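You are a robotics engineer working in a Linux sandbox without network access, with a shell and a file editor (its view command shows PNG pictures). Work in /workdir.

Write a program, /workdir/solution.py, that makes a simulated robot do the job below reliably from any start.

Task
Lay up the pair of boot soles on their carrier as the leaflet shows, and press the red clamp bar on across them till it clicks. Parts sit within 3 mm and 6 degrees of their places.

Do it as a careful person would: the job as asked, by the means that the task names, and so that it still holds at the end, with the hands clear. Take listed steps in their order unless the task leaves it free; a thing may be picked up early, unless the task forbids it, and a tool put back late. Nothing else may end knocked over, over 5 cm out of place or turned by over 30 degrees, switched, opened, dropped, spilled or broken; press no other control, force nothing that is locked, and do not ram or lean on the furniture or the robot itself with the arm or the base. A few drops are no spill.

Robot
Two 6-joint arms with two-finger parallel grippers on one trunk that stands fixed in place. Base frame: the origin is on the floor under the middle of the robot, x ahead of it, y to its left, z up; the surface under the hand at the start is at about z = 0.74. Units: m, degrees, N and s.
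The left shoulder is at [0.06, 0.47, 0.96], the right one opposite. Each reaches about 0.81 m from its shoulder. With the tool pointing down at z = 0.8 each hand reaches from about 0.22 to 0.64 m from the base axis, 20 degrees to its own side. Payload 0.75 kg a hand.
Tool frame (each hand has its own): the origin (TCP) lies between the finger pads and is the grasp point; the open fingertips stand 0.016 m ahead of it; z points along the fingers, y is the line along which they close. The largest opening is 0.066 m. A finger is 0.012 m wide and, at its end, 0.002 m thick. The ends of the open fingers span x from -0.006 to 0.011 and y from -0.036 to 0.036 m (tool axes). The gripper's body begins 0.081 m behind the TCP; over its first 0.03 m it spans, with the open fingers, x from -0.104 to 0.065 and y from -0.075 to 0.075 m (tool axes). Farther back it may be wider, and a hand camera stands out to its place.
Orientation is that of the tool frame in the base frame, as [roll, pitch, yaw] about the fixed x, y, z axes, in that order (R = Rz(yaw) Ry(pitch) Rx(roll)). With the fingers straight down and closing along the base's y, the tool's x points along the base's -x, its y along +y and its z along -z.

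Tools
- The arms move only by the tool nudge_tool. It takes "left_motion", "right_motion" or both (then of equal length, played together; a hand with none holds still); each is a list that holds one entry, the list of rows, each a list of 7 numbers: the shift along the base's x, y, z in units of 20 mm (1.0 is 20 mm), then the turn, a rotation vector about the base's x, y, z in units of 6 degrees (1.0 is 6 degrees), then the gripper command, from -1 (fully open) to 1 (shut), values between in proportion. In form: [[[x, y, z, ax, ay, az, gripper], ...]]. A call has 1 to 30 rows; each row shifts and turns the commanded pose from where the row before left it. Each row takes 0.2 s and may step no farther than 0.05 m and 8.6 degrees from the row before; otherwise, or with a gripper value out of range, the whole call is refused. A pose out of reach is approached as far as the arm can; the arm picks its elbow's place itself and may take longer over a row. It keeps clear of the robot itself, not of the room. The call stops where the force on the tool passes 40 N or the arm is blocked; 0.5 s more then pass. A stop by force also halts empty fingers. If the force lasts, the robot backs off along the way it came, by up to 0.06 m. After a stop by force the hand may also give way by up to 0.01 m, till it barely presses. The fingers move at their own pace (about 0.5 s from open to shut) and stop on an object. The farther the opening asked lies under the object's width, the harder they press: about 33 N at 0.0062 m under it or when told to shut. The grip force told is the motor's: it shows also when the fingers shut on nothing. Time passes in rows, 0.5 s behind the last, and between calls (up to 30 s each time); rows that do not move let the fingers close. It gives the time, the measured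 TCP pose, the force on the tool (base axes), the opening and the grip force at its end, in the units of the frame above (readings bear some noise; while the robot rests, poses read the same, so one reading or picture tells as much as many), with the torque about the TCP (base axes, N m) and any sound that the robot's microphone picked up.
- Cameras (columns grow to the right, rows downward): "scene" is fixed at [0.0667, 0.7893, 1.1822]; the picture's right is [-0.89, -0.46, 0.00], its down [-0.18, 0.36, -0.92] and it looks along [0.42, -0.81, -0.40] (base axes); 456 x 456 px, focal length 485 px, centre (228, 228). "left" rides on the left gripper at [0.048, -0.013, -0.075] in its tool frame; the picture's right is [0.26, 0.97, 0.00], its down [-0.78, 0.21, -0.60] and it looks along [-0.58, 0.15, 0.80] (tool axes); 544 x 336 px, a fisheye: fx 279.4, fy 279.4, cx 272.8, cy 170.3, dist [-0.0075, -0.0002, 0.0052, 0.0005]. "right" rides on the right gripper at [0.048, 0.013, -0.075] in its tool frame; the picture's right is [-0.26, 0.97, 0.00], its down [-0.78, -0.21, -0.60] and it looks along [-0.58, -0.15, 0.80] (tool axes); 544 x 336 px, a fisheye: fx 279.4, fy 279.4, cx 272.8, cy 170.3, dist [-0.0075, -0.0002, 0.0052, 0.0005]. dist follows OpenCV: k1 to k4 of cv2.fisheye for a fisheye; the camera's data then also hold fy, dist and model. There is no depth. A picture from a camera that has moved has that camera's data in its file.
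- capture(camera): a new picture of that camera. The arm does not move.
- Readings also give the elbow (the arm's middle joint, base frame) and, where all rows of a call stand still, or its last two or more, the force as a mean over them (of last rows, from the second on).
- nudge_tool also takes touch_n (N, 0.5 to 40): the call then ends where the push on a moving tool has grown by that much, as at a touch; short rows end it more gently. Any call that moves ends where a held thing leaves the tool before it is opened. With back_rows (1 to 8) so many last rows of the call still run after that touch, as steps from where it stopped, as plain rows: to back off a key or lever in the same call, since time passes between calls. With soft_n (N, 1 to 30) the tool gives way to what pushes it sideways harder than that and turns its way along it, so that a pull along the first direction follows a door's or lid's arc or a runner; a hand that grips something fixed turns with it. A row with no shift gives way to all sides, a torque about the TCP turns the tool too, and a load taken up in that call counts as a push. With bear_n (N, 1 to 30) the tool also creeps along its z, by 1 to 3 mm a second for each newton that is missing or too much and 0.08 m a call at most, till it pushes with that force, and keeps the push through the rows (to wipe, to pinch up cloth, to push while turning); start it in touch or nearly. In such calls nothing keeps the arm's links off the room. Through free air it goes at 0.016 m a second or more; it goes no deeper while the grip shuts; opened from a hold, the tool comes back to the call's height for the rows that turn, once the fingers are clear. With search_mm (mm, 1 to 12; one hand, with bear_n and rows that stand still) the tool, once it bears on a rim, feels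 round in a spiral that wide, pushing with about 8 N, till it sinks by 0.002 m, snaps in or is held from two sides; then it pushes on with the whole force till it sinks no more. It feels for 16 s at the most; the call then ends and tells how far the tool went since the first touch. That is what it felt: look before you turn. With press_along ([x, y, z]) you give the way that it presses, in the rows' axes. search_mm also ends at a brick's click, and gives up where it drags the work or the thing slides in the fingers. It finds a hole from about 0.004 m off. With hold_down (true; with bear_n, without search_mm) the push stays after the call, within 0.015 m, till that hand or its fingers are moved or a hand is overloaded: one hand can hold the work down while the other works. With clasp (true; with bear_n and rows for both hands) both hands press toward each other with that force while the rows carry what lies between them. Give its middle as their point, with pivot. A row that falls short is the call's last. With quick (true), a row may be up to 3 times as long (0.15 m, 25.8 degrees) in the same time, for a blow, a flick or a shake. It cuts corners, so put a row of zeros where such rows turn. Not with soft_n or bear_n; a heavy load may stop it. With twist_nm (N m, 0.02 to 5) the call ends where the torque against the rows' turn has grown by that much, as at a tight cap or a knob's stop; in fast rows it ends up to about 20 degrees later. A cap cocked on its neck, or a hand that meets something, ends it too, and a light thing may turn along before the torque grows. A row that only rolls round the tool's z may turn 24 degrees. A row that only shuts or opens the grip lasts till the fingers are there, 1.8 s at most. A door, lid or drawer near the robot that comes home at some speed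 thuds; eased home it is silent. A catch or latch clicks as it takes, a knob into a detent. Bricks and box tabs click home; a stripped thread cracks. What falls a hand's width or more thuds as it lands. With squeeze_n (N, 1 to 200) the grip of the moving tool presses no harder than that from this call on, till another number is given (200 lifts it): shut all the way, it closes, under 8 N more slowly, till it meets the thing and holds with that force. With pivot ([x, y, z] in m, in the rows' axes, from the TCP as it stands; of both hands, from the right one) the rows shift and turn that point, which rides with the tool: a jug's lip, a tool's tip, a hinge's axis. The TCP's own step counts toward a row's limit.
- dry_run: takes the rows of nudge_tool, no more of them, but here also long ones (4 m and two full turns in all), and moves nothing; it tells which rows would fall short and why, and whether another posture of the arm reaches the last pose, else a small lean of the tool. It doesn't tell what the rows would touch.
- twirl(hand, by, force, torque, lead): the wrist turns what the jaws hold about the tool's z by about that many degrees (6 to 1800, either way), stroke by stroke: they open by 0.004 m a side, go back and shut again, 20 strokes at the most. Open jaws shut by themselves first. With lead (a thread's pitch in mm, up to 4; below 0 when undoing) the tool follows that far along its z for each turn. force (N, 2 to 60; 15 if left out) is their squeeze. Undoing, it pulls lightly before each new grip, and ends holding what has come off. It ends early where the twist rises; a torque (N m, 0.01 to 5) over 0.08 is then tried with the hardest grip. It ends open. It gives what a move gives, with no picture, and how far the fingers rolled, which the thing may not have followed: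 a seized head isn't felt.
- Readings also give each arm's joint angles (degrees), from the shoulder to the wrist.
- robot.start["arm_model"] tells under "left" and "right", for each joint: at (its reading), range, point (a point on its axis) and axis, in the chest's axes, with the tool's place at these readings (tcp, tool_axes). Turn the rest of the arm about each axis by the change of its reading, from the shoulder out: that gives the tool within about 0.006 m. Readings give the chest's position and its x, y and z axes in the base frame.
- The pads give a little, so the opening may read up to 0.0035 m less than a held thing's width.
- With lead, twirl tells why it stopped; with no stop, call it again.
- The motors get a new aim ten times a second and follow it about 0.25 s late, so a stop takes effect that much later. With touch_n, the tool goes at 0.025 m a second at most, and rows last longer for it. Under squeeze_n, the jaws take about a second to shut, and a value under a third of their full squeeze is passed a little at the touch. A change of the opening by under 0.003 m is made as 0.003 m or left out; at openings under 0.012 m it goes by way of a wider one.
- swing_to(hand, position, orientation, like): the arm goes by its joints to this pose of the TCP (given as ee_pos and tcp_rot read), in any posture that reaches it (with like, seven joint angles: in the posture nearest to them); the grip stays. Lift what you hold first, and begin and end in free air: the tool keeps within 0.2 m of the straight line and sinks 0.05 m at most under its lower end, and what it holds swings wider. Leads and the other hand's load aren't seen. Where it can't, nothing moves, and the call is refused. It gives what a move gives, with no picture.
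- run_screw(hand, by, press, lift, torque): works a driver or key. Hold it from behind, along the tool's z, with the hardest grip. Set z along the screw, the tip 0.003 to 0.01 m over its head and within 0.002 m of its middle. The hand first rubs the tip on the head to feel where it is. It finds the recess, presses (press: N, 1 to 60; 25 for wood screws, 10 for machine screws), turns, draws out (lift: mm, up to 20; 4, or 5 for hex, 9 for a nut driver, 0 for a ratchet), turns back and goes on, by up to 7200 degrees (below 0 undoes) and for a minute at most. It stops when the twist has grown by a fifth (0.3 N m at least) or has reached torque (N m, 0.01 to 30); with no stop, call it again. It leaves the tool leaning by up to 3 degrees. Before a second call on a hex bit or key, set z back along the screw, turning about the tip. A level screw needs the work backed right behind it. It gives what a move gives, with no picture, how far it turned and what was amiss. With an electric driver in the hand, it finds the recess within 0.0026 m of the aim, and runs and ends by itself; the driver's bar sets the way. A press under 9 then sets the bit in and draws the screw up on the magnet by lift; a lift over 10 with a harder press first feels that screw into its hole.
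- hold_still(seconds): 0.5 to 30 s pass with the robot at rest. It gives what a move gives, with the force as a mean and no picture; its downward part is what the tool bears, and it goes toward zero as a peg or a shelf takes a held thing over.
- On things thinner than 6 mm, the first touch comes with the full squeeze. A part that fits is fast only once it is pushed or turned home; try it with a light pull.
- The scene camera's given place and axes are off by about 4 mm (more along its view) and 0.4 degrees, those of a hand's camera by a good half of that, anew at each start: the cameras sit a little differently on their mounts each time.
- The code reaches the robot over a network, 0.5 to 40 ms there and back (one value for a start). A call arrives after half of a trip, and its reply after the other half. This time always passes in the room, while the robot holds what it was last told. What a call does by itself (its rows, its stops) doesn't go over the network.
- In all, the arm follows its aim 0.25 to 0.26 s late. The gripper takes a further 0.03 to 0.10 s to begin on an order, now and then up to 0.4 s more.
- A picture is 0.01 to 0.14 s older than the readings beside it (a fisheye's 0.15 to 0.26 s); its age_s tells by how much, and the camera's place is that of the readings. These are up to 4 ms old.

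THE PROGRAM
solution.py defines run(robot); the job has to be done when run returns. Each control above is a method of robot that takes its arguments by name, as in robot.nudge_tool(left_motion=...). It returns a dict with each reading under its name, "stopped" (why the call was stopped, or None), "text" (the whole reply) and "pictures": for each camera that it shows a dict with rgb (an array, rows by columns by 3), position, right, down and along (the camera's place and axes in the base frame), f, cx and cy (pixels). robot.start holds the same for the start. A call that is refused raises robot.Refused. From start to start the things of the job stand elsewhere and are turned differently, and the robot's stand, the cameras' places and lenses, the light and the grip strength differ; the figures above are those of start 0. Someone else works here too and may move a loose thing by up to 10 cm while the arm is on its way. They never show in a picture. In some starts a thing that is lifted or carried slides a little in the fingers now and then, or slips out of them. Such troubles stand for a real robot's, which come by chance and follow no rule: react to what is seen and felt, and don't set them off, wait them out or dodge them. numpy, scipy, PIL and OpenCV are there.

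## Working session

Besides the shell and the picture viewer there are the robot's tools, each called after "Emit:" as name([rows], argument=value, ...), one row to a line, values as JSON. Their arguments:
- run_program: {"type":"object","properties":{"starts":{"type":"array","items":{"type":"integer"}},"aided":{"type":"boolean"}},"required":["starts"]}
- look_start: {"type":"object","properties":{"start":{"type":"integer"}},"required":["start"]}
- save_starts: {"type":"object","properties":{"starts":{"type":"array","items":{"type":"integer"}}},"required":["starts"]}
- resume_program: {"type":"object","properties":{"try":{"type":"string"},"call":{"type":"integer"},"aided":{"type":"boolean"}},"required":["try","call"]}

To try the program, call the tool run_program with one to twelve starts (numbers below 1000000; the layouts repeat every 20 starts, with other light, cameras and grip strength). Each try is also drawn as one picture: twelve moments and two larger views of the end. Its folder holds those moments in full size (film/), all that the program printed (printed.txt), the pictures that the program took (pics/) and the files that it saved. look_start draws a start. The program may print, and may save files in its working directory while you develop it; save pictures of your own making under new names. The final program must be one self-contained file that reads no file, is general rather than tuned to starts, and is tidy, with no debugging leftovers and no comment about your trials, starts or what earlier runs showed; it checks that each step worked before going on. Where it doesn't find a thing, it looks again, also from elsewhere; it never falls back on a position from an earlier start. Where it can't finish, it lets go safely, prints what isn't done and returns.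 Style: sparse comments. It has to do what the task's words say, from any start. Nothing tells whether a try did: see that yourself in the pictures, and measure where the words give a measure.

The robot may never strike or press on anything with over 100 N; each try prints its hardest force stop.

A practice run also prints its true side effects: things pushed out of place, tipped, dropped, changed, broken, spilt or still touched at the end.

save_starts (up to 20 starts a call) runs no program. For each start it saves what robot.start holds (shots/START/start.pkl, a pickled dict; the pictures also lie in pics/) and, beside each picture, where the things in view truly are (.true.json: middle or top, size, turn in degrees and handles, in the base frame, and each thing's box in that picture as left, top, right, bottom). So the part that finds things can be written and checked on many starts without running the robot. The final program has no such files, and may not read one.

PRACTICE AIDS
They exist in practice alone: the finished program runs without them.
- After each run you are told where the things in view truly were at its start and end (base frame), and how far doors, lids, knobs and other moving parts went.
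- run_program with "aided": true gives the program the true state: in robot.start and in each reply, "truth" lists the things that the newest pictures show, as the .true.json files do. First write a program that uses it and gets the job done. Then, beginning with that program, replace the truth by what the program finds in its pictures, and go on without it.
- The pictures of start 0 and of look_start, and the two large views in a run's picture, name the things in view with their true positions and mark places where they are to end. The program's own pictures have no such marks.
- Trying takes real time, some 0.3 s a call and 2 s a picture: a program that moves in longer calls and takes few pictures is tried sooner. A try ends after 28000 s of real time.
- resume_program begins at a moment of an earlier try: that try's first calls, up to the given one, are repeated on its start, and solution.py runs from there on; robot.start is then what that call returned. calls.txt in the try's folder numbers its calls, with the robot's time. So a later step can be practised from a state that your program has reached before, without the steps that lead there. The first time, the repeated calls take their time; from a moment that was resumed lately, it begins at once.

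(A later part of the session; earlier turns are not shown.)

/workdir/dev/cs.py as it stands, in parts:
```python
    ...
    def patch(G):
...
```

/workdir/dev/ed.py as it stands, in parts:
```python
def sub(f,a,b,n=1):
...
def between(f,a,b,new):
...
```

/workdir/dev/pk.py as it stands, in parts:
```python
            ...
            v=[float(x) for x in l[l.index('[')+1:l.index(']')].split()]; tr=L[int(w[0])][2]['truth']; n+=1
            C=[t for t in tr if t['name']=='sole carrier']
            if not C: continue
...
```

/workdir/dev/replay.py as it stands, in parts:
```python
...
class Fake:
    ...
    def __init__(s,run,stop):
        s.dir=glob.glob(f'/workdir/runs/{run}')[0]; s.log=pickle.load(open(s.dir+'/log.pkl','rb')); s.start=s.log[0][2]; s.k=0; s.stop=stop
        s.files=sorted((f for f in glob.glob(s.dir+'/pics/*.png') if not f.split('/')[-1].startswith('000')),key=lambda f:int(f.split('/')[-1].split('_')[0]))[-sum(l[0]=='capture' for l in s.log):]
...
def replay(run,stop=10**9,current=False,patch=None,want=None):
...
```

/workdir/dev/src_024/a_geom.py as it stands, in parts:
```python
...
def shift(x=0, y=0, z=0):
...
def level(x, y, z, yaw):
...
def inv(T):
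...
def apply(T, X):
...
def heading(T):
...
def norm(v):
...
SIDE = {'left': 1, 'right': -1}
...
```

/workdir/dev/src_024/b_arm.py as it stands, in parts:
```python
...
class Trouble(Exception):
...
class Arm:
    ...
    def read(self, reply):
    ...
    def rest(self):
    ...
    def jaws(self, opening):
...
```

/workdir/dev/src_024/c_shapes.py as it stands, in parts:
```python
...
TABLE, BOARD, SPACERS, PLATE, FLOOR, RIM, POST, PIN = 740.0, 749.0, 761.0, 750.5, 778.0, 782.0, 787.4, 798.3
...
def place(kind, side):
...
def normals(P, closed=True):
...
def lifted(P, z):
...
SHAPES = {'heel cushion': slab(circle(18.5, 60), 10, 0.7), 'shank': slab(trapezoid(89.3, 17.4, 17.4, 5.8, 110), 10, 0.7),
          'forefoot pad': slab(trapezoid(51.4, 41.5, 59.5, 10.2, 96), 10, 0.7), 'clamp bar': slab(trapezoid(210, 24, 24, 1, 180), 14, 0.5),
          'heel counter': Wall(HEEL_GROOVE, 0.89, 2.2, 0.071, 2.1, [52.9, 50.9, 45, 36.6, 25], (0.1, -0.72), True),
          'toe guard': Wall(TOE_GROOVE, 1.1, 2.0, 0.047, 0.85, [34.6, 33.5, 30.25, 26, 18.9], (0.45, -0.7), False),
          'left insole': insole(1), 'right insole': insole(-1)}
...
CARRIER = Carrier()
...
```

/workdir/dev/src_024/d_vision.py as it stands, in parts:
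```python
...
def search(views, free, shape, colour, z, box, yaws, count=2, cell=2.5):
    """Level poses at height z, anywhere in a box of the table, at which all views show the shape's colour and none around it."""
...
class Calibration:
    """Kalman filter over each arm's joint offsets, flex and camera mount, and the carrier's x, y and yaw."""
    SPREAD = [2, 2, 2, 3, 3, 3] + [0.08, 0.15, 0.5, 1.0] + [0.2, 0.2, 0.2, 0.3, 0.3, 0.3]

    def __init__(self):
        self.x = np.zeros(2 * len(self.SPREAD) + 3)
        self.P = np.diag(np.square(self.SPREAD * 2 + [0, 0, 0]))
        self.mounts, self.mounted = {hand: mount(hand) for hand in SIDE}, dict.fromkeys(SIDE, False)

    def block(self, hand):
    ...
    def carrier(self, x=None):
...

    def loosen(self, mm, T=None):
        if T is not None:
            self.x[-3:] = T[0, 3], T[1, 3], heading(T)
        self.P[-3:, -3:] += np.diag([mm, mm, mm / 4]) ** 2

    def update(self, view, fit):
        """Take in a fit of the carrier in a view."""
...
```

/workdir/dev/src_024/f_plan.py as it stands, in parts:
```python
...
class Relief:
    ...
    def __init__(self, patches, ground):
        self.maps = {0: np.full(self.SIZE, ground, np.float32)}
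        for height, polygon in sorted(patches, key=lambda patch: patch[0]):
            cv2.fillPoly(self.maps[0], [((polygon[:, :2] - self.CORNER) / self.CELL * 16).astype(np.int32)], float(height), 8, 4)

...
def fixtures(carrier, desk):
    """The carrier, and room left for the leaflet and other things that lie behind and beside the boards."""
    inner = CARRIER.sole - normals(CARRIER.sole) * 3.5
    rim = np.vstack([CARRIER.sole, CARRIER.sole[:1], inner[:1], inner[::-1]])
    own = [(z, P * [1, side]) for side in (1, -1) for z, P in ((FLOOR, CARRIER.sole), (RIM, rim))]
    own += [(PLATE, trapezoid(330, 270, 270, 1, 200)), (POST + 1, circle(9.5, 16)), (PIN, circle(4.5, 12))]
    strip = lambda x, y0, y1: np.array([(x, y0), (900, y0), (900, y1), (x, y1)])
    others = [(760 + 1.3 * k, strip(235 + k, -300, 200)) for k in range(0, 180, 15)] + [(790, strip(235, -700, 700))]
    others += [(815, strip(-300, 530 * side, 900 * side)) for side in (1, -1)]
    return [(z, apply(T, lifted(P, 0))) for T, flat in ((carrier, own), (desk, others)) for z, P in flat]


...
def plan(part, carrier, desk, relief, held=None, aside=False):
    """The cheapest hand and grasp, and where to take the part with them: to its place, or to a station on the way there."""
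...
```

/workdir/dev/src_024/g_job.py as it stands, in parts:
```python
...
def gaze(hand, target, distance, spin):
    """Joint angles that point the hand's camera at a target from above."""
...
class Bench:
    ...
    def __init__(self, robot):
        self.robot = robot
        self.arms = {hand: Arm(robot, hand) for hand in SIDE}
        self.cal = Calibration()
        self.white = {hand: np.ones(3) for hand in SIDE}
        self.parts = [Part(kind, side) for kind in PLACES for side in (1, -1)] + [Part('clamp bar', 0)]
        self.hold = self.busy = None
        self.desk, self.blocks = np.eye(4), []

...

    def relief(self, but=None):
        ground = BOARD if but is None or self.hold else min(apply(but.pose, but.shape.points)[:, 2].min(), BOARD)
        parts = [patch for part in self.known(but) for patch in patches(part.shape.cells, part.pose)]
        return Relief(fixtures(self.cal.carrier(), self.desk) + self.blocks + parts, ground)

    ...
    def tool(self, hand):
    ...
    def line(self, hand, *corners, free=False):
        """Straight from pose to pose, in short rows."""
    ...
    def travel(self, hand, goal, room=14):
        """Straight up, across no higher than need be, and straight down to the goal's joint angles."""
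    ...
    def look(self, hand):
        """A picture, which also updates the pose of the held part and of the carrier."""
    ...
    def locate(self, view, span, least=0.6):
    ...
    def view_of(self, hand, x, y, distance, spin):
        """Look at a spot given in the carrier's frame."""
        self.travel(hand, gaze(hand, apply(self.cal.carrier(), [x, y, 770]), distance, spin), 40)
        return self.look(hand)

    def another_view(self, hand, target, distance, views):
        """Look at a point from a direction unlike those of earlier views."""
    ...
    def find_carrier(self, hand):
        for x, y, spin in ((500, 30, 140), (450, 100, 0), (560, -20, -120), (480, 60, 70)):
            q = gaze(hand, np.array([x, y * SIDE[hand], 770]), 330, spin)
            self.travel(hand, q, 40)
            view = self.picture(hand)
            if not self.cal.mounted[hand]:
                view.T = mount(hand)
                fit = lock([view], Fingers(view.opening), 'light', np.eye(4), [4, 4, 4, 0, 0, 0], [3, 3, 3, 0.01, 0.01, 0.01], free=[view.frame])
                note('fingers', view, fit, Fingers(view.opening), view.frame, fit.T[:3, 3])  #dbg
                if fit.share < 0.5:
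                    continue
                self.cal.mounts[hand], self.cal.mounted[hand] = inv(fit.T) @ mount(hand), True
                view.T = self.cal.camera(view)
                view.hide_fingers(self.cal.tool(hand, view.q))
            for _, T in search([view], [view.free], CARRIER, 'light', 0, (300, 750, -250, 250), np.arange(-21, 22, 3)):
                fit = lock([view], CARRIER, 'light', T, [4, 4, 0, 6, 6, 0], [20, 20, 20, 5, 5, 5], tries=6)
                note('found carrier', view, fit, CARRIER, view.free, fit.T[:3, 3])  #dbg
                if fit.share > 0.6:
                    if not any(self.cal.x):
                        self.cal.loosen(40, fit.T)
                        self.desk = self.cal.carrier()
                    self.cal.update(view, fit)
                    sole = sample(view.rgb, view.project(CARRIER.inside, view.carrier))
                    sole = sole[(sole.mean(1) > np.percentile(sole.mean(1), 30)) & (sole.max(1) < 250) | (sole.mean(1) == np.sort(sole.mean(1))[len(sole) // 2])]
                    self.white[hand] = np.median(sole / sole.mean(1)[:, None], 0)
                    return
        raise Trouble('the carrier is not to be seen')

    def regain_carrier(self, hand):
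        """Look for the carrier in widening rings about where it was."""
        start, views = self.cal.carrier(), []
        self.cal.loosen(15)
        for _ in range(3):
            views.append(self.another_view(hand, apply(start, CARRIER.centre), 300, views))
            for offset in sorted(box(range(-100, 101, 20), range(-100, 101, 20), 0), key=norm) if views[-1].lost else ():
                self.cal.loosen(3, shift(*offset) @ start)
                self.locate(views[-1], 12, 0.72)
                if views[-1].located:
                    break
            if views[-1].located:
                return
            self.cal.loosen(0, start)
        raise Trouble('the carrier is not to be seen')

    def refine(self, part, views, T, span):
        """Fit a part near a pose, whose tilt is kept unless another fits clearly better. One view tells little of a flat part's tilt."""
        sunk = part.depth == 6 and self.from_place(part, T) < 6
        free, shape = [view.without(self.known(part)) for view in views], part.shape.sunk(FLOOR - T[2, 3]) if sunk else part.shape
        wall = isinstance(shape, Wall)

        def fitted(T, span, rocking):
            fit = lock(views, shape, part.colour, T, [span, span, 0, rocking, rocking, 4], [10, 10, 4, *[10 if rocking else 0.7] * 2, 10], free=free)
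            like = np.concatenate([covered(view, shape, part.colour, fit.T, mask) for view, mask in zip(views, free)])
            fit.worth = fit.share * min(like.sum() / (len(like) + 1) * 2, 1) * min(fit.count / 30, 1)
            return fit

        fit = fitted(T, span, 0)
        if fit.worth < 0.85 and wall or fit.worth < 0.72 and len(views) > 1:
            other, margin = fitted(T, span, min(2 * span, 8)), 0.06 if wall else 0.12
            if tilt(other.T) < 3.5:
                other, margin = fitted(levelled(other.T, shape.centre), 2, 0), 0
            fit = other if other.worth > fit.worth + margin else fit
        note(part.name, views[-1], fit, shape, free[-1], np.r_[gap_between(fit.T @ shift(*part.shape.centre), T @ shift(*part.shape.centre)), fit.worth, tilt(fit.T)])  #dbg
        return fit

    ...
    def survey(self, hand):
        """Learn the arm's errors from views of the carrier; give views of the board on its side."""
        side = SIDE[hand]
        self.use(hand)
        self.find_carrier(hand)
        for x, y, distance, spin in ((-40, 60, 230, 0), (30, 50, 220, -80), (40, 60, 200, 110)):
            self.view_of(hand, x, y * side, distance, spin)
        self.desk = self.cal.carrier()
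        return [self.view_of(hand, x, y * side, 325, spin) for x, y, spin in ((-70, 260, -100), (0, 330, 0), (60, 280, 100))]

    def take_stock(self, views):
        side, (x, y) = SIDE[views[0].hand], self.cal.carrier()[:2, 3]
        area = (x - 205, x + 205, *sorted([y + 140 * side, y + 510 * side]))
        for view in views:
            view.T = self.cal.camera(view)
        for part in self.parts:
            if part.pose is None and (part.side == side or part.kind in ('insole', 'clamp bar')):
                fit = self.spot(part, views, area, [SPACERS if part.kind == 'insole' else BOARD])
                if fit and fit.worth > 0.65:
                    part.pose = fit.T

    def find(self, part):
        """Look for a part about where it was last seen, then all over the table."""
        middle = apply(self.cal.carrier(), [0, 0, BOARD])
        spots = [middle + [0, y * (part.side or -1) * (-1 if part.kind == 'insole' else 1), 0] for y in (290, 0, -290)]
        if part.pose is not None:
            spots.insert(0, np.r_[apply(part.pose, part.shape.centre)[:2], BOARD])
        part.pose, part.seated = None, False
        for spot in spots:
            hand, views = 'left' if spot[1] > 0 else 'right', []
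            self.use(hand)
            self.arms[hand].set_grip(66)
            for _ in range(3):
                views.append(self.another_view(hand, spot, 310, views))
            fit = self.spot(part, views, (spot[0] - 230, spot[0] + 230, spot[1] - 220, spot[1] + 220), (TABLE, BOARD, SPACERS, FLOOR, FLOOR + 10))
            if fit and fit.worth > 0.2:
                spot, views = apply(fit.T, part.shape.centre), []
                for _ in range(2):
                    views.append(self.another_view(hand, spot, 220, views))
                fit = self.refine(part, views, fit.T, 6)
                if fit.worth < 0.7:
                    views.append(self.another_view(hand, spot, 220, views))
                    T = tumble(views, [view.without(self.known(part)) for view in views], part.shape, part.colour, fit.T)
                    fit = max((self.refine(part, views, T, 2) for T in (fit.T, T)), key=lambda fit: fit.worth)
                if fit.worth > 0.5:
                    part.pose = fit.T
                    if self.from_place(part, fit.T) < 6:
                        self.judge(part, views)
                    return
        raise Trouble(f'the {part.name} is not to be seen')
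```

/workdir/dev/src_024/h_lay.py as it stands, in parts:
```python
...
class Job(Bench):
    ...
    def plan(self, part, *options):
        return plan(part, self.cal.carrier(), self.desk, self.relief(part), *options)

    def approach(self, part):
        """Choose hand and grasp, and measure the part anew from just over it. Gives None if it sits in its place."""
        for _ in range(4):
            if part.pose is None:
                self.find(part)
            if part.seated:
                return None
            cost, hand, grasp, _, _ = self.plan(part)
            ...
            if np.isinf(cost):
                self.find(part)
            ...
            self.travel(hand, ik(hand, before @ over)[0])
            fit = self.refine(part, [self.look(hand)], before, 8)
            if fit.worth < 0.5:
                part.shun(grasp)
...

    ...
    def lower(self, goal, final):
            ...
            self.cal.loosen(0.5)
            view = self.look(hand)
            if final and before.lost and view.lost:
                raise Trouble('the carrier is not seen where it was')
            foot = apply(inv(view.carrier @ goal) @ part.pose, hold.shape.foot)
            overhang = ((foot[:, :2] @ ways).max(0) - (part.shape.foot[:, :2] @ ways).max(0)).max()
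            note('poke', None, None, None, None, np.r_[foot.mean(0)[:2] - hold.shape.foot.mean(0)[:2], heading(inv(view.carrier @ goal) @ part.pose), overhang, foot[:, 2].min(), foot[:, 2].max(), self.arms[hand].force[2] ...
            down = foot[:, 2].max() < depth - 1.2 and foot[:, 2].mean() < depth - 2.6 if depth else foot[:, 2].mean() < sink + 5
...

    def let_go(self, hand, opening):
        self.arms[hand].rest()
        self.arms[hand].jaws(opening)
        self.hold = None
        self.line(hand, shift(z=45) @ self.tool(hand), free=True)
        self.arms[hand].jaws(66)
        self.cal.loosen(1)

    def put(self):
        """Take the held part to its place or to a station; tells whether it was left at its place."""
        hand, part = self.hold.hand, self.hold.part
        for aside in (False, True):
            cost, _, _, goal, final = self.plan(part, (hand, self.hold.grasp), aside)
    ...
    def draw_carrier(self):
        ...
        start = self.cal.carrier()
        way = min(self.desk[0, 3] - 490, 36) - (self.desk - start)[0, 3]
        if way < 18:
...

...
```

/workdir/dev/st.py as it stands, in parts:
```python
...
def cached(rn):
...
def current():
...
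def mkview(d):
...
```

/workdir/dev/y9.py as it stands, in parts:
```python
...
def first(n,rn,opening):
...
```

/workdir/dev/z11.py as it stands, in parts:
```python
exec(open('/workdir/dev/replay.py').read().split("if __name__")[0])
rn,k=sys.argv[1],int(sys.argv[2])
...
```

```bash
cd /workdir; for r in runs/02[24]_*; do [ $r = runs/024_start86 ] && continue; grep -v "found carrier" $r/notes.txt | awk -v r=${r#runs/} '{ if ($3=="carrier") {s=substr($4,3)+0; if (s<0.6) print r, $0, "| prev:", prev}; if ($3!="carrier") prev=$1" "$3" "$4}' | sed 's/  */ /g' | cut -c1-150; done
```

```text
022_start61 437 t927 carrier sh0.57 n101 [ 3.28 13.9 2.41 -0.88 1.63 -2.32] | prev: 437 held wide
022_start61 473 t1014 carrier sh0.46 n151 [-1.37 -1.7 0.52 -0.15 0.39 -0.01] | prev: 471 right insole
022_start61 476 t1022 carrier sh0.51 n146 [-1.78 -2.01 0.42 -0.11 0.53 0.51] | prev: 471 right insole
022_start61 478 t1028 carrier sh0.57 n120 [-1.39 -1.55 -0.13 -0.06 -0.28 -0.07] | prev: 471 right insole
022_start61 480 t1032 carrier sh0.49 n118 [-0.76 -1.18 -0.11 -0.45 0.12 0.1 ] | prev: 478 right insole
022_start61 482 t1038 carrier sh0.50 n149 [-0.38 -0.88 0.08 0.24 0.05 -0. ] | prev: 478 right insole
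022_start64 257 t584 carrier sh0.38 n196 [ 3.64 5.6 -0.6 -1.31 0.17 -0.38] | prev: 257 held sh0.71
022_start64 281 t638 carrier sh0.56 n128 [-0.53 -2.34 -1.82 0.34 1.44 1.64] | prev: 281 held sh0.70
022_start66 464 t1022 carrier sh0.47 n76 [-1.53 -2.11 0.85 -0.18 -1.31 -1.99] | prev: 464 held sh0.88
022_start73 238 t519 carrier sh0.43 n204 [ 0.2 6.61 -1.71 -1.48 0.25 0.34] | prev: 238 held sh0.80
022_start78 373 t815 carrier sh0.45 n146 [ 0.15 -0. 0.13 -0.05 0.16 -0. ] | prev: 369 TROUBLE the
022_start78 376 t823 carrier sh0.54 n189 [-0.19 0.18 -0.08 -0.44 -0.25 -0.15] | prev: 369 TROUBLE the
022_start78 380 t833 carrier sh0.59 n141 [ 0.42 -0.07 -0.18 0.03 -0.08 0.08] | prev: 378 left insole
022_start78 382 t839 carrier sh0.54 n172 [ 1.17 -1.08 0.04 -0.42 -0.56 0.23] | prev: 378 left insole
024_start65 492 t1032 carrier sh0.38 n168 [ -4.17 -10.34 -1.02 1.53 0.11 1.53] | prev: 484 poke [
024_start77 231 t512 carrier sh0.24 n334 [-7.4 6.77 0.88 1.47 1.49 0.51] | prev: 224 poke [-0.39
024_start77 493 t1069 carrier sh0.43 n166 [-0.83 -7.41 -4.01 1.88 -0.83 -2.14] | prev: 493 held sh0.67
```

```bash
cd /workdir; cat > /tmp/e.py <<'E'
exec(open('/workdir/dev/ed.py').read())
sub('d_vision.py','''    """Kalman filter over each arm's joint offsets, flex and camera mount, and the carrier's x, y and yaw."""''',
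'''    """Kalman filter over each arm's joint offsets, flex and camera mount, and the carrier's x, y and yaw, at first and now."""''')
sub('d_vision.py','''        self.x = np.zeros(2 * len(self.SPREAD) + 3)
        self.P = np.diag(np.square(self.SPREAD * 2 + [0, 0, 0]))''','''        self.P = np.diag(np.square(self.SPREAD * 2 + [0] * 6))
        self.x = np.zeros(len(self.P))''')
sub('d_vision.py','''    def loosen(self, mm, T=None):''','''    def desk(self):
        """Where the carrier stood at first; the boards lie to either side of that."""
        return self.carrier(self.x[:-3])

    def begin(self, T):
        self.x[-6:] = [T[0, 3], T[1, 3], heading(T)] * 2
        self.P[-6:, -6:] = np.tile(np.diag([40, 40, 10]) ** 2, (2, 2))

    def doubt(self, hand):
        self.P[self.block(hand), self.block(hand)] += np.square(self.SPREAD) / 50

    def loosen(self, mm, T=None):''')
sub('g_job.py','''                        self.cal.loosen(40, fit.T)
                        self.desk = self.cal.carrier()
''','''                        self.cal.begin(fit.T)
''')
sub('g_job.py','''        self.desk, self.blocks = np.eye(4), []''','''        self.blocks = []''')
sub('g_job.py','''    def relief(self, but=None):''','''    def relief(self, but=None, daring=0):''')
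sub('g_job.py','''fixtures(self.cal.carrier(), self.desk) + self.blocks''','''fixtures(self.cal.carrier(), shift(z=-daring) @ self.cal.desk()) + self.blocks''')
sub('f_plan.py','''    return [(z, apply(T, lifted(P, 0))) for T, flat''','''    return [(z + T[2, 3], apply(T, lifted(P, 0))) for T, flat''')
sub('f_plan.py','''        for height, polygon in sorted(patches, key=lambda patch: patch[0]):
            cv2.fillPoly(self.maps[0], [((polygon[:, :2] - self.CORNER) / self.CELL * 16).astype(np.int32)], float(height), 8, 4)''',
'''        for height, polygon in sorted(patches, key=lambda patch: patch[0]):
            cv2.fillPoly(self.maps[0], [((polygon[:, :2] - self.CORNER) / self.CELL * 16).astype(np.int32)], float(max(height, ground)), 8, 4)''')
sub('g_job.py','''        self.desk = self.cal.carrier()
        return [self.view_of''','''        return [self.view_of''')
sub('g_job.py','''        self.travel(hand, gaze(hand, apply(self.cal.carrier(), [x, y, 770]), distance, spin), 40)
        return self.look(hand)''','''        self.travel(hand, gaze(hand, apply(self.cal.desk(), [x, y, 770]), distance, spin), 40)
        view = self.look(hand)
        if view.lost:
            self.regain_carrier(hand)
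        return view''')
sub('g_job.py','''        """Look at a spot given in the carrier's frame."""''','''        """Look at a spot given from where the carrier stood at first."""''')
sub('g_job.py','''side, (x, y) = SIDE[views[0].hand], self.cal.carrier()[:2, 3]''','''side, (x, y) = SIDE[views[0].hand], self.cal.desk()[:2, 3]''')
sub('g_job.py','''        middle = apply(self.cal.carrier(), [0, 0, BOARD])''','''        middle = apply(self.cal.desk(), [0, 0, BOARD])''')
between('g_job.py','''    def regain_carrier''','''    def refine''','''    def regain_carrier(self, hand):
        """Look for the carrier where it was, and else all about."""
        start, views = self.cal.carrier(), []
        x, y = start[:2, 3]
        self.cal.loosen(15)
        for _ in range(3):
            view = self.another_view(hand, apply(start, CARRIER.centre), 300, views)
            views.append(view)
            if view.located:
                return
            self.cal.doubt(hand)
            for _, T in search([view], [view.free], CARRIER, 'light', 0, (x - 280, x + 280, y - 260, y + 260), heading(start) + np.arange(-15, 16, 3), 6):
                self.cal.loosen(5, T)
                self.locate(view, 8, 0.72)
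                if view.located:
                    return
            self.cal.loosen(0, start)
        raise Trouble('the carrier is not to be seen')

''')
sub('g_job.py','''    def refine(self, part, views, T, span):''','''    def refine(self, part, views, T, span, rise=4):''')
sub('g_job.py','''[10, 10, 4, *[10 if rocking else 0.7] * 2, 10]''','''[10, 10, rise, *[10 if rocking else 0.7] * 2, 10]''')
sub('h_lay.py','''        return plan(part, self.cal.carrier(), self.desk, self.relief(part), *options)''','''        """The room left for the things around the boards is cut down only where there is no other way."""
        for daring in (0, 25, 50):
            choice = plan(part, self.cal.carrier(), self.cal.desk(), self.relief(part, daring), *options)
            if np.isfinite(choice[0]):
                break
        return choice''')
sub('h_lay.py','''            fit = self.refine(part, [self.look(hand)], before, 8)
''','''            view = self.look(hand)
            fit = self.refine(part, [view], before, 8)
            # a part that lies tilted can seem nearer than it is
            if (apply(fit.T, part.shape.centre) - apply(before, part.shape.centre))[2] > 4.5:
                fit = self.refine(part, [view], before, 8, 0.05)
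''')
sub('h_lay.py','''        way = min(self.desk[0, 3] - 490, 36) - (self.desk - start)[0, 3]''','''        way = min(start[0, 3] - 490, 36 - max((self.cal.desk() - start)[0, 3], 0))''')
between('h_lay.py','''    def let_go''','''        self.hold = None
        self.line(hand, shift(z=45)''','''    def let_go(self, hand, opening):
        """Fingers that are wedged between a part and its pocket rise a little before they open."""
        arm = self.arms[hand]
        arm.rest()
        arm.jaws(opening)
        for _ in range(3):
            if arm.opening > opening - 5:
                break
            arm.jaws(arm.opening - 1)
            self.line(hand, shift(z=3) @ self.tool(hand))
            arm.jaws(opening)
''')
E
python3 /tmp/e.py; grep -n "self.desk" src/*.py; ls /tmp/cache_024*; cat dev/ed.py
```

```text
/tmp/cache_024_start60.pkl
/tmp/cache_024_start63.pkl
/tmp/cache_024_start77.pkl
def sub(f,a,b,n=1):
    s=open('/workdir/src/'+f).read(); assert a in s,(f,a); open('/workdir/src/'+f,'w').write(s.replace(a,b) if n==0 else s.replace(a,b,n))
def between(f,a,b,new):
    s=open('/workdir/src/'+f).read(); i=s.index(a); j=s.index(b,i) if b else len(s); open('/workdir/src/'+f,'w').write(s[:i]+new+s[j:])
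```

```bash
cd /workdir; cat > dev/t5.py <<'E'
exec(open('/workdir/dev/st.py').read().split("if __name__=='__main__':\n    for rn")[0])
globals().update({k:v for k,v in current().items() if not k.startswith('__')})
import time
both = lambda P: np.vstack([P * [1, side, 1] for side in (1, -1)])
S=CARRIER.sole; n=normals(S)
for rn in sys.argv[1:]:
    out,V=cached(rn)
    cs=[o for o in out if o['what']=='carrier' and o['share']>.8 and o['part'] is None and 225<o['viewT'][2,3]-770<330 and np.linalg.norm(o['viewT'][:2,3]-o['C'][:2,3])<260]
    for o in cs[::max(len(cs)//5,1)]+cs[-1:]:
        v=mkview(V[o['call']]); C=o['T']; C=level(*C[:2,3],0,heading(C)) if 0 else o['C']; x,y=C[:2,3]+[40,-50]; res=[]
        for ins,outs in (((14,),(7,)),((14,3.5),(7,)),((3,),(5,))):
            CARRIER.inside=both(np.vstack([lifted(S-n*d,RIM) for d in ins])); CARRIER.outside=both(np.vstack([lifted(S+n*d,RIM) for d in outs]))
            t=time.time(); h=search([v],[v.free],CARRIER,'light',0,(x-280,x+280,y-260,y+260),heading(C)+1+np.arange(-15,16,3),6)
            r=[k for k,(s,T) in enumerate(h) if norm((T-C)[:2,3])<7 and abs(heading(T)-heading(C))<3.1]
            res.append((r[:1],round(float(h[r[0]][0]),2) if r else None))
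        print(rn,o['call'],res,'%.1fs'%(time.time()-t))
E
python3 dev/t5.py 024_start60 024_start63 024_start77
```

```text
024_start60 100 [([1], 0.32), ([0], 0.29), ([0], 0.25)] 0.1s
024_start60 106 [([], None), ([], None), ([], None)] 0.1s
024_start60 462 [([], None), ([], None), ([], None)] 0.1s
024_start60 464 [([1], 0.23), ([1], 0.18), ([0], 0.15)] 0.1s
024_start60 571 [([], None), ([], None), ([], None)] 0.1s
024_start60 622 [([], None), ([0], 0.17), ([0], 0.16)] 0.1s
024_start60 623 [([1], 0.19), ([0], 0.18), ([0], 0.16)] 0.1s
024_start60 623 [([1], 0.19), ([0], 0.18), ([0], 0.16)] 0.1s
024_start63 19 [([], None), ([], None), ([], None)] 0.1s
024_start63 403 [([0], 0.27), ([], None), ([], None)] 0.1s
024_start63 505 [([], None), ([0], 0.14), ([0], 0.18)] 0.1s
024_start63 514 [([], None), ([], None), ([], None)] 0.1s
024_start63 553 [([1], 0.2), ([0], 0.19), ([0], 0.19)] 0.1s
024_start63 554 [([1], 0.2), ([0], 0.2), ([0], 0.2)] 0.1s
024_start63 554 [([1], 0.2), ([0], 0.2), ([0], 0.2)] 0.1s
024_start77 36 [([], None), ([], None), ([], None)] 0.1s
024_start77 394 [([0], 0.28), ([0], 0.25), ([0], 0.24)] 0.1s
024_start77 544 [([1], 0.31), ([1], 0.22), ([4], 0.14)] 0.1s
024_start77 657 [([], None), ([], None), ([0], 0.13)] 0.1s
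024_start77 668 [([], None), ([5], 0.11), ([1], 0.13)] 0.1s
024_start77 705 [([1], 0.17), ([0], 0.16), ([0], 0.15)] 0.1s
024_start77 705 [([1], 0.17), ([0], 0.16), ([0], 0.15)] 0.0s
```

```bash
cd /workdir; cat > dev/t6.py <<'E'
exec(open('/workdir/dev/replay.py').read().split("if __name__")[0])
for run in sorted(glob.glob('/workdir/runs/'+sys.argv[1])):
    rn=run.split('/')[-1]
    def patch(G):
        old=G['search']; C=G['CARRIER']; S=C.sole; n=G['normals'](S); lifted=G['lifted']
        both = lambda P: np.vstack([P * [1, side, 1] for side in (1, -1)])
        def search(views,free,shape,*a):
            r=old(views,free,shape,*a)
            if shape is C:
                keep=C.inside; C.inside=both(np.vstack([lifted(S-n*d,782) for d in (14,3.5)])); r2=old(views,free,shape,*a); C.inside=keep
                print(rn,[np.abs(r2[0][1]-T)[:2,3].max().round(0) for _,T in r],round(float(r[0][0]),2),round(float(r2[0][0]),2),end=' | ')
            return r
        G['search']=search
    replay(rn,stop=23,patch=patch,want=[]); print()
E
python3 dev/t6.py '024*' | sed 's/np.float64//g'
```

```text
024_start60 [(5.0), (12.0)] 0.33 0.28 | 024_start60 [(2.0), (18.0)] 0.36 0.29 | 
024_start63 [(10.0), (5.0)] 0.35 0.29 | 024_start63 [(2.0), (18.0)] 0.24 0.19 | 
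024_start65 [(5.0), (25.0)] 0.36 0.3 | 024_start65 [(2.0), (18.0)] 0.3 0.25 | 
024_start67 [(15.0), (0.0)] 0.29 0.25 | 024_start67 [(2.0), (18.0)] 0.32 0.27 | 
024_start68 [(5.0), (28.0)] 0.26 0.22 | 024_start68 [(5.0), (12.0)] 0.32 0.26 | 
024_start74 [(2.0), (145.0)] 0.22 0.19 | 024_start74 [(0.0), (18.0)] 0.33 0.29 | 
024_start77 [(2.0), (18.0)] 0.26 0.25 | 024_start77 [(5.0), (10.0)] 0.26 0.23 | 
024_start79 [(5.0), (12.0)] 0.31 0.26 | 024_start79 [(2.0), (22.0)] 0.38 0.31 | 
024_start81 [(5.0), (10.0)] 0.33 0.28 | 024_start81 [(2.0), (15.0)] 0.36 0.31 | 
024_start84 [(8.0), (8.0)] 0.3 0.28 | 024_start84 [(5.0), (12.0)] 0.33 0.28 | 
024_start86 [(2.0), (12.0)] 0.34 0.29 | 024_start86 [(18.0), (0.0)] 0.27 0.23 | 
024_start98 [(2.0), (12.0)] 0.31 0.25 | 024_start98 [(0.0), (15.0)] 0.27 0.24 | 
```

```bash
cd /workdir; sleep 420; ls /tmp/cache_024*; cat /tmp/st1.log /tmp/st2.log
```

```text
/tmp/cache_024_start60.pkl
/tmp/cache_024_start63.pkl
/tmp/cache_024_start65.pkl
/tmp/cache_024_start67.pkl
/tmp/cache_024_start68.pkl
/tmp/cache_024_start74.pkl
/tmp/cache_024_start77.pkl
/tmp/cache_024_start79.pkl
/tmp/cache_024_start81.pkl
/tmp/cache_024_start84.pkl
/tmp/cache_024_start98.pkl
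Trouble there is no way to take the clamp bar
```

```bash
cd /workdir; cat > dev/t7.py <<'E'
exec(open('/workdir/dev/st.py').read().split("if __name__=='__main__':\n    for rn")[0])
globals().update({k:v for k,v in current().items() if not k.startswith('__')})
rows=[]
for f in sorted(glob.glob('/tmp/cache_'+sys.argv[1]+'.pkl')):
    out,V=pickle.load(open(f,'rb')); final=False; n=0
    for i,o in enumerate(out):
        if o['what']=='put': final=o['data'][1]; n=0
        if o['what']=='poke' and final:
            n+=1; side=1 if 'left' in o['part'] else -1 if 'right' in o['part'] else 0; kind=o['part'].replace('left ','').replace('right ','')
            C=[t for t in o['truth'] if t['name']=='sole carrier']
            if not C or kind not in SHAPES: continue
            Ct=level(*np.array(C[0]['centre'][:2])*1000,0,C[0]['yaw']+90); P=place(kind,side); c=SHAPES[kind].centre
            ts=[(apply(inv(Ct@P),np.array(t['centre'])*1000)-c,t) for t in o['truth'] if kind in t['name']]
            if not ts: continue
            e,t=min(ts,key=lambda e:norm(e[0]))
            v=V[o['call']]; est=inv(v['carrier']@P)@o['pose']
            rows.append(dict(run=f[15:-4],call=o['call'],kind=kind,side=side,hand=o['hand'],n=n,true=e,ttilt=t['tilt'],est=est,estc=apply(est,c)-c,grasp=o['grasp'],data=o['data'],tyaw=(t['yaw']-C[0]['yaw']-heading(P)+45)%90-45,located=v['located']))
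pickle.dump(rows,open('/tmp/pokes_'+sys.argv[1][:3]+'.pkl','wb'))
E
python3 dev/t7.py '024*'; cat > dev/t8.py <<'E'
import pickle,numpy as np,sys
from scipy.spatial.transform import Rotation
np.set_printoptions(precision=1,suppress=True,linewidth=200,floatmode='fixed',sign=' ')
R=pickle.load(open('/tmp/pokes_'+sys.argv[2]+'.pkl','rb')); key=None
for r in R:
    if sys.argv[1] not in r['kind']: continue
    g=r['grasp']
    if r['n']==1:
        p=g[:3,3]+g[:3,2]*13
        print(r['run'],r['call'],r['side'],r['hand'][0],'pinch',p,'lean %.0f'%np.degrees(np.arctan2(g[2,0],-g[2,2])),'camdir',g[:2,0])
    rv=Rotation.from_matrix(r['est'][:3,:3]).as_rotvec(degrees=True)
    print('    true',r['true'],r['ttilt'],'%2.0f'%r['tyaw'],'est',r['estc'],rv,'foot',r['data'][:2],'oh %.1f'%r['data'][3],'' if r['located'] else 'NL')
E
python3 dev/t8.py counter 024
```

```text
start60 286 1 l pinch [ 55.5  21.8  41.8] lean 10 camdir [ 0.6 -0.8]
    true [ 0.5 -1.1 -0.4] 1  0 est [ 0.2 -0.4 -0.2] [-0.1 -0.1 -0.3] foot [ 0.2 -0.5] oh 0.5 NL
start60 306 -1 r pinch [ 54.7 -22.3  41.7] lean 10 camdir [ 0.6  0.8]
    true [ 0.5 -1.9  5.6] 1  0 est [-0.5 -0.5  4.9] [ 0.8  0.2  0.2] foot [-0.6 -0.1] oh 0.8 NL
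    true [-0.5 -1.9  4.6] 2  0 est [-1.0 -1.2  4.3] [ 1.8 -0.6  0.5] foot [-0.7 -0.3] oh 1.0 NL
    true [-0.5 -0.9  7.6] 4  1 est [-0.8 -1.0  9.0] [ 2.8  0.2  0.3] foot [-0.9  0.3] oh 1.1 NL
    true [-0.5  0.1  5.6] 1  1 est [-1.0 -0.0  7.0] [-0.0  0.4  0.0] foot [-1.2 -0.0] oh 1.2 NL
    true [-1.5 -1.9  5.6] 1  1 est [-2.3 -1.6  7.0] [-0.2  0.2 -0.1] foot [-2.3 -1.7] oh 2.9 NL
    true [ 1.5 -0.9  0.6] 1  1 est [ 0.5 -0.5  1.8] [ 0.3  0.3  0.1] foot [ 0.4 -0.3] oh 0.5 NL
start63 256 1 l pinch [ 54.7  22.4  40.6] lean 10 camdir [ 0.6 -0.8]
    true [ 0.5 -0.1 -0.4] 0  0 est [-0.2  0.0  0.6] [ 0.1  0.1 -0.2] foot [-0.3  0.1] oh 0.4 NL
start63 282 -1 r pinch [ 50.0  26.7  38.4] lean 9 camdir [-0.8  0.6]
    true [ 0.5  1.1  0.6] 2  1 est [ 3.1  0.6  2.4] [ 0.0  0.0 -0.5] foot [ 3.1  0.6] oh 3.2 
    true [-2.5 -0.9  6.6] 1  0 est [-1.3 -0.5  7.4] [-0.2  0.3 -0.5] foot [-1.4 -0.6] oh 1.7 
    true [-2.5 -2.9  7.6] 3  0 est [-1.5 -2.5  8.4] [-1.6  0.8 -0.2] foot [-1.9 -3.3] oh 3.7 
    true [ 0.5  1.1  1.6] 1  1 est [ 2.0  1.1  2.4] [-0.2  0.3 -0.0] foot [ 1.9  1.0] oh 2.1 
start65 250 1 l pinch [ 55.2  22.1  41.5] lean 8 camdir [ 0.6 -0.8]
    true [-3.0 -1.3  7.6] 3  1 est [-0.8  0.8  6.6] [-1.8  0.6 -1.2] foot [-1.1 -0.1] oh 1.8 NL
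    true [-3.1 -0.3  5.6] 0  1 est [-0.9  2.2  5.6] [ 0.2  0.3  0.2] foot [-1.1  2.3] oh 2.4 NL
    true [-1.9 -2.3  7.6] 3  1 est [-0.8  0.8  8.4] [-2.9  1.0  0.0] foot [-1.2 -0.6] oh 1.3 NL
    true [-2.1 -0.3  5.6] 1  0 est [-0.6  2.3  5.4] [-0.1 -1.3 -0.9] foot [-0.1  2.2] oh 2.5 NL
    true [-5.0 -1.5  7.6] 3  2 est [-2.9  0.9  6.9] [-1.6  0.1 -0.5] foot [-2.9  0.2] oh 3.2 NL
    true [-2.1 -0.3  5.6] 1  1 est [-0.8  2.1  5.9] [-0.2  0.3  0.0] foot [-1.0  2.0] oh 2.2 NL
    true [-3.1 -0.3  5.6] 0  1 est [-1.9  2.4  5.7] [ 0.1  0.5 -0.1] foot [-2.2  2.5] oh 3.3 NL
start65 319 1 l pinch [ 50.7 -26.5  38.2] lean 10 camdir [-0.8 -0.6]
    true [-1.2  0.8  5.6] 1  0 est [-0.4  0.8  6.7] [-0.7  0.5  0.1] foot [-0.6  0.5] oh 0.8 
    true [-1.2  0.8  5.6] 0  0 est [-1.2  1.0  6.9] [-0.6  1.2  0.6] foot [-1.7  0.8] oh 2.1 
    true [-1.1 -0.2  5.6] 0  0 est [-1.8  0.4  7.4] [ 1.8 -0.7  0.4] foot [-1.5  1.3] oh 2.1 
    true [-2.1  0.7  6.6] 1  0 est [-1.1  0.8  7.2] [ 0.4  0.9  0.7] foot [-1.5  1.0] oh 2.0 
    true [-3.1  0.7  5.6] 0  0 est [-2.4  0.9  6.9] [-0.5  0.9  0.6] foot [-2.8  0.6] oh 3.1 
    true [ 0.9 -0.0 -0.4] 0  0 est [ 1.3 -0.0  0.6] [-0.6  0.5  0.3] foot [ 1.1 -0.3] oh 1.1 
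start65 373 -1 r pinch [ 61.4 -12.2  42.4] lean 11 camdir [ 0.3  0.9]
    true [ 2.6 -0.4  1.6] 3  1 est [-2.2  0.1 -0.2] [-0.2  1.1  0.6] foot [-2.7  0.0] oh 3.1 
    true [ 2.6 -0.4  1.6] 3  0 est [-2.4  1.5 -2.4] [ 3.3  2.2  2.5] foot [-3.5  3.1] oh 5.2 
    true [ 1.7 -1.5  8.6] 3 -2 est [-2.1 -0.6  4.9] [-1.0 -0.2  0.2] foot [-2.0 -1.1] oh 2.3 
    true [ 1.6 -0.5  6.6] 2 -2 est [-2.4  1.1  3.2] [-0.6  0.4  0.6] foot [-2.6  0.8] oh 3.0 
    true [ 0.7 -1.6  8.6] 2 -2 est [-3.5 -1.0  4.9] [-0.6 -0.1  0.3] foot [-3.5 -1.3] oh 3.6 
    true [ 1.8 -2.5  8.6] 2 -2 est [-2.1 -1.2  5.4] [-0.8  0.1  0.2] foot [-2.1 -1.5] oh 2.6 
    true [ 2.7 -1.4  9.6] 0 -4 est [-1.2  0.0  4.9] [ 1.0  0.3 -0.2] foot [-1.3  0.5] oh 1.5 
start67 243 1 l pinch [ 54.7  22.0  40.5] lean 9 camdir [ 0.6 -0.8]
    true [ 0.8 -0.0  2.6] 1  0 est [ 0.3 -0.1  2.2] [-0.5 -0.3 -0.3] foot [ 0.4 -0.3] oh 0.5 NL
start67 263 -1 r pinch [ 53.1 -24.7  42.4] lean 9 camdir [ 0.6  0.8]
    true [ 1.2  0.1 -0.4] 0  0 est [-0.2 -0.7  0.4] [-0.1  0.0 -0.1] foot [-0.2 -0.7] oh 0.7 NL
start68 255 1 l pinch [ 60.8  13.8  43.6] lean 10 camdir [ 0.3 -0.9]
    true [ 1.1  1.0  2.6] 0  1 est [ 0.1 -0.1  2.3] [ 0.4  0.0 -0.1] foot [ 0.1  0.0] oh 0.1 
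start68 277 -1 r pinch [ 54.8 -22.2  42.2] lean 10 camdir [ 0.6  0.8]
    true [-0.1  1.2  5.6] 0  0 est [-1.0 -0.2  5.2] [ 0.0  0.2 -0.3] foot [-1.1 -0.2] oh 1.2 NL
    true [-0.1  2.2  7.6] 3  0 est [ 0.5  0.7  4.8] [ 1.5  0.1  0.5] foot [ 0.4  1.4] oh 1.4 NL
    true [ 0.9  1.2  1.6] 1  0 est [ 0.5 -0.3  1.0] [-0.3 -0.1 -0.5] foot [ 0.5 -0.5] oh 0.6 NL
start74 324 1 l pinch [ 50.6 -26.7  39.4] lean 9 camdir [-0.8 -0.6]
    true [ 0.5 -0.1  0.6] 1  0 est [ 1.0 -0.4  1.0] [-0.4 -0.2  0.1] foot [ 1.0 -0.5] oh 1.2 
start74 346 -1 r pinch [ 54.5 -23.0  43.2] lean 10 camdir [ 0.6  0.8]
    true [ 0.5  0.1  2.6] 1  0 est [-0.0 -0.3  1.6] [ 0.2 -0.1 -0.1] foot [-0.0 -0.2] oh 0.2 NL
start77 351 1 l pinch [ 50.4 -26.7  38.9] lean 9 camdir [-0.8 -0.6]
    true [ 0.4 -0.5 -0.4] 1 -1 est [ 1.6  0.1  1.1] [-0.4  0.3  0.4] foot [ 1.4 -0.1] oh 1.4 
start77 381 -1 r pinch [ 54.8 -22.3  41.8] lean 8 camdir [ 0.6  0.8]
    true [ 1.3 -0.9  2.6] 3  1 est [ 0.6  0.0  3.1] [ 1.8 -0.7  0.5] foot [ 1.0  0.9] oh 1.3 NL
start79 277 1 l pinch [ 60.6  12.1  43.8] lean 10 camdir [ 0.2 -1.0]
    true [-0.2  2.7  9.6] 1  0 est [-1.5  2.8  9.0] [ 0.4  0.4 -0.3] foot [-1.7  2.9] oh 3.4 
    true [-0.4 -0.3  1.6] 0  0 est [-1.7 -0.4 -0.5] [ 0.6 -0.2  0.5] foot [-1.6 -0.1] oh 1.9 
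    true [-2.4  0.8  5.6] 1  0 est [-1.4  1.6  5.3] [-1.1  0.1 -0.1] foot [-1.5  1.1] oh 1.8 
    true [-0.4  0.7  5.6] 1  1 est [ 0.4  0.9  4.2] [-0.9  0.3 -0.3] foot [ 0.2  0.5] oh 0.6 
    true [-1.4 -0.3  5.6] 0  0 est [-1.4  0.3  4.9] [-0.4  0.0  0.2] foot [-1.4  0.2] oh 1.5 
    true [ 0.6 -0.4  1.6] 0  0 est [-1.5  0.2  1.2] [ 0.2  0.0 -0.2] foot [-1.5  0.3] oh 1.7 
start79 323 -1 r pinch [ 55.2 -21.7  42.2] lean 10 camdir [ 0.6  0.8]
    true [ 0.9  0.0  2.6] 0  0 est [-0.6 -1.6  2.4] [-0.4  0.1 -0.1] foot [-0.6 -1.8] oh 1.9 NL
    true [ 0.9  0.0  2.6] 0  0 est [-0.0 -1.3  2.0] [-0.1  0.1  0.2] foot [-0.0 -1.3] oh 1.4 NL
start81 355 1 l pinch [ 50.8 -26.1  39.4] lean 9 camdir [-0.8 -0.6]
    true [-0.5  0.9  5.6] 0  0 est [-0.5  0.9  6.9] [-0.1  0.6  0.7] foot [-0.8  0.8] oh 1.3 
    true [-2.5  0.9  5.6] 0  1 est [-2.0  1.0  6.8] [-0.3  0.6  1.2] foot [-2.3  1.0] oh 3.1 
    true [-1.5 -0.1  5.6] 1 -1 est [-0.4 -0.0  6.7] [ 0.0  0.2 -0.1] foot [-0.5 -0.0] oh 0.6 
    true [-2.5  0.9  6.6] 1  1 est [-1.7  0.9  7.3] [ 0.4  0.9  1.1] foot [-2.1  1.1] oh 2.8 
    true [-2.5  0.9  5.6] 1  0 est [-1.8  0.5  7.3] [ 0.3  0.8  0.4] foot [-2.2  0.6] oh 2.5 
    true [-1.5  0.9  5.6] 1  0 est [-1.1  0.2  7.0] [ 0.1  0.2  0.2] foot [-1.2  0.3] oh 1.4 
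    true [-4.5  0.9  5.6] 0  0 est [-3.6  0.7  6.9] [-0.2  0.7  0.7] foot [-4.0  0.6] oh 4.4 
start81 436 1 r pinch [ 50.8  26.6  39.5] lean 9 camdir [-0.8  0.6]
    true [-1.5  3.9 10.6] 2  1 est [-1.5 -0.4  6.7] [-0.4  1.2 -0.8] foot [-2.0 -0.6] oh 2.6 
    true [ 0.5 -0.1  0.6] 1  1 est [-1.0 -1.5  1.4] [-0.4 -0.3 -0.2] foot [-0.9 -1.7] oh 1.8 NL
    true [ 0.5 -0.1  0.6] 1  0 est [-0.3 -0.8  2.2] [ 0.0 -0.2 -0.7] foot [-0.2 -0.8] oh 0.8 NL
start81 488 -1 r pinch [ 54.4 -22.9  42.9] lean 10 camdir [ 0.6  0.8]
    true [-0.5  1.1  5.6] 0  0 est [-1.2 -0.5  5.9] [ 0.0  0.4 -0.0] foot [-1.4 -0.5] oh 1.5 NL
    true [-0.5  1.1  5.6] 1  0 est [-1.1 -0.2  5.9] [ 0.3  0.6  0.1] foot [-1.4 -0.1] oh 1.5 NL
    true [ 0.5  0.1  1.6] 0  0 est [ 0.2 -0.8  1.4] [ 0.1  0.1  0.0] foot [ 0.2 -0.8] oh 0.8 NL
start84 330 1 l pinch [ 41.4  32.1  35.5] lean 10 camdir [-0.9  0.4]
    true [ 0.2 -0.1  0.6] 1  0 est [-1.7 -0.1  0.3] [-0.3 -0.4 -0.8] foot [-1.5 -0.3] oh 2.0 
    true [ 0.2 -1.1 -0.4] 1 -1 est [ 0.8 -0.3 -0.2] [-0.2 -0.2 -0.1] foot [ 0.9 -0.4] oh 1.0 
start84 356 -1 r pinch [ 45.7 -30.2  39.7] lean 10 camdir [ 0.8  0.6]
    true [ 0.7 -2.0  5.6] 1 -1 est [-0.3 -1.6  6.0] [ 0.8  0.2  0.1] foot [-0.4 -1.2] oh 1.3 NL
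    true [ 0.7 -2.0  5.6] 1 -1 est [-0.2 -1.3  5.6] [ 0.8  0.3  0.5] foot [-0.3 -0.9] oh 1.2 NL
    true [ 0.7 -4.0  9.6] 0 -1 est [-0.4 -2.9  9.8] [-0.4  0.3  0.1] foot [-0.5 -3.1] oh 3.2 NL
    true [ 0.7 -2.0  5.6] 1 -1 est [-0.4 -1.1  5.7] [ 0.8  0.0  0.4] foot [-0.4 -0.7] oh 0.9 NL
    true [-0.3 -3.0  5.6] 2 -1 est [-1.0 -1.8  5.1] [ 0.7 -0.0  0.0] foot [-1.0 -1.5] oh 1.8 NL
    true [ 1.8 -1.0  2.6] 0 -1 est [ 0.6 -0.3  3.3] [ 0.0 -0.1 -0.1] foot [ 0.7 -0.3] oh 0.7 NL
start98 416 1 l pinch [ 55.1  22.0  40.6] lean 10 camdir [ 0.6 -0.8]
    true [-0.8  0.9  5.6] 0  0 est [-1.4 -0.1  5.4] [ 0.0  0.2  0.1] foot [-1.5 -0.1] oh 1.5 NL
    true [-1.8  1.9  5.6] 0  0 est [-2.4  0.9  5.4] [ 0.1  0.4  0.0] foot [-2.6  0.9] oh 2.8 NL
    true [-0.8 -0.1  5.6] 0  0 est [-1.3 -0.5  5.3] [ 0.2  0.5  0.2] foot [-1.6 -0.4] oh 1.7 NL
    true [ 1.2  0.9 -0.4] 1  1 est [ 0.5  0.2 -0.2] [-0.2  0.1  0.4] foot [ 0.4  0.2] oh 0.5 NL
start98 460 -1 r pinch [ 43.2 -31.3  33.4] lean 9 camdir [-0.9 -0.5]
    true [-3.2 -0.9  9.6] 1  0 est [-3.0 -2.3  8.8] [ 0.1  0.1  0.0] foot [-3.1 -2.2] oh 3.8 NL
    true [-1.2 -0.9  5.6] 1  0 est [-2.1 -1.9  5.3] [ 1.5 -1.2 -0.4] foot [-1.5 -1.2] oh 2.0 NL
    true [-2.3 -1.9  9.6] 1  0 est [-2.1 -2.7  9.0] [ 0.6 -0.1 -0.1] foot [-2.0 -2.4] oh 3.1 NL
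    true [-0.2  1.0  3.6] 0  0 est [-0.0 -0.3  3.5] [-0.6  0.3  0.2] foot [-0.2 -0.5] oh 0.6 NL
    true [-2.2  0.1  5.6] 0  0 est [-2.4 -1.4  5.3] [ 0.1  0.1  0.0] foot [-2.5 -1.3] oh 2.8 NL
    true [ 0.8  1.0  3.6] 0  0 est [ 0.4 -0.3  2.4] [ 0.1  0.4 -0.1] foot [ 0.2 -0.3] oh 0.4 NL
```

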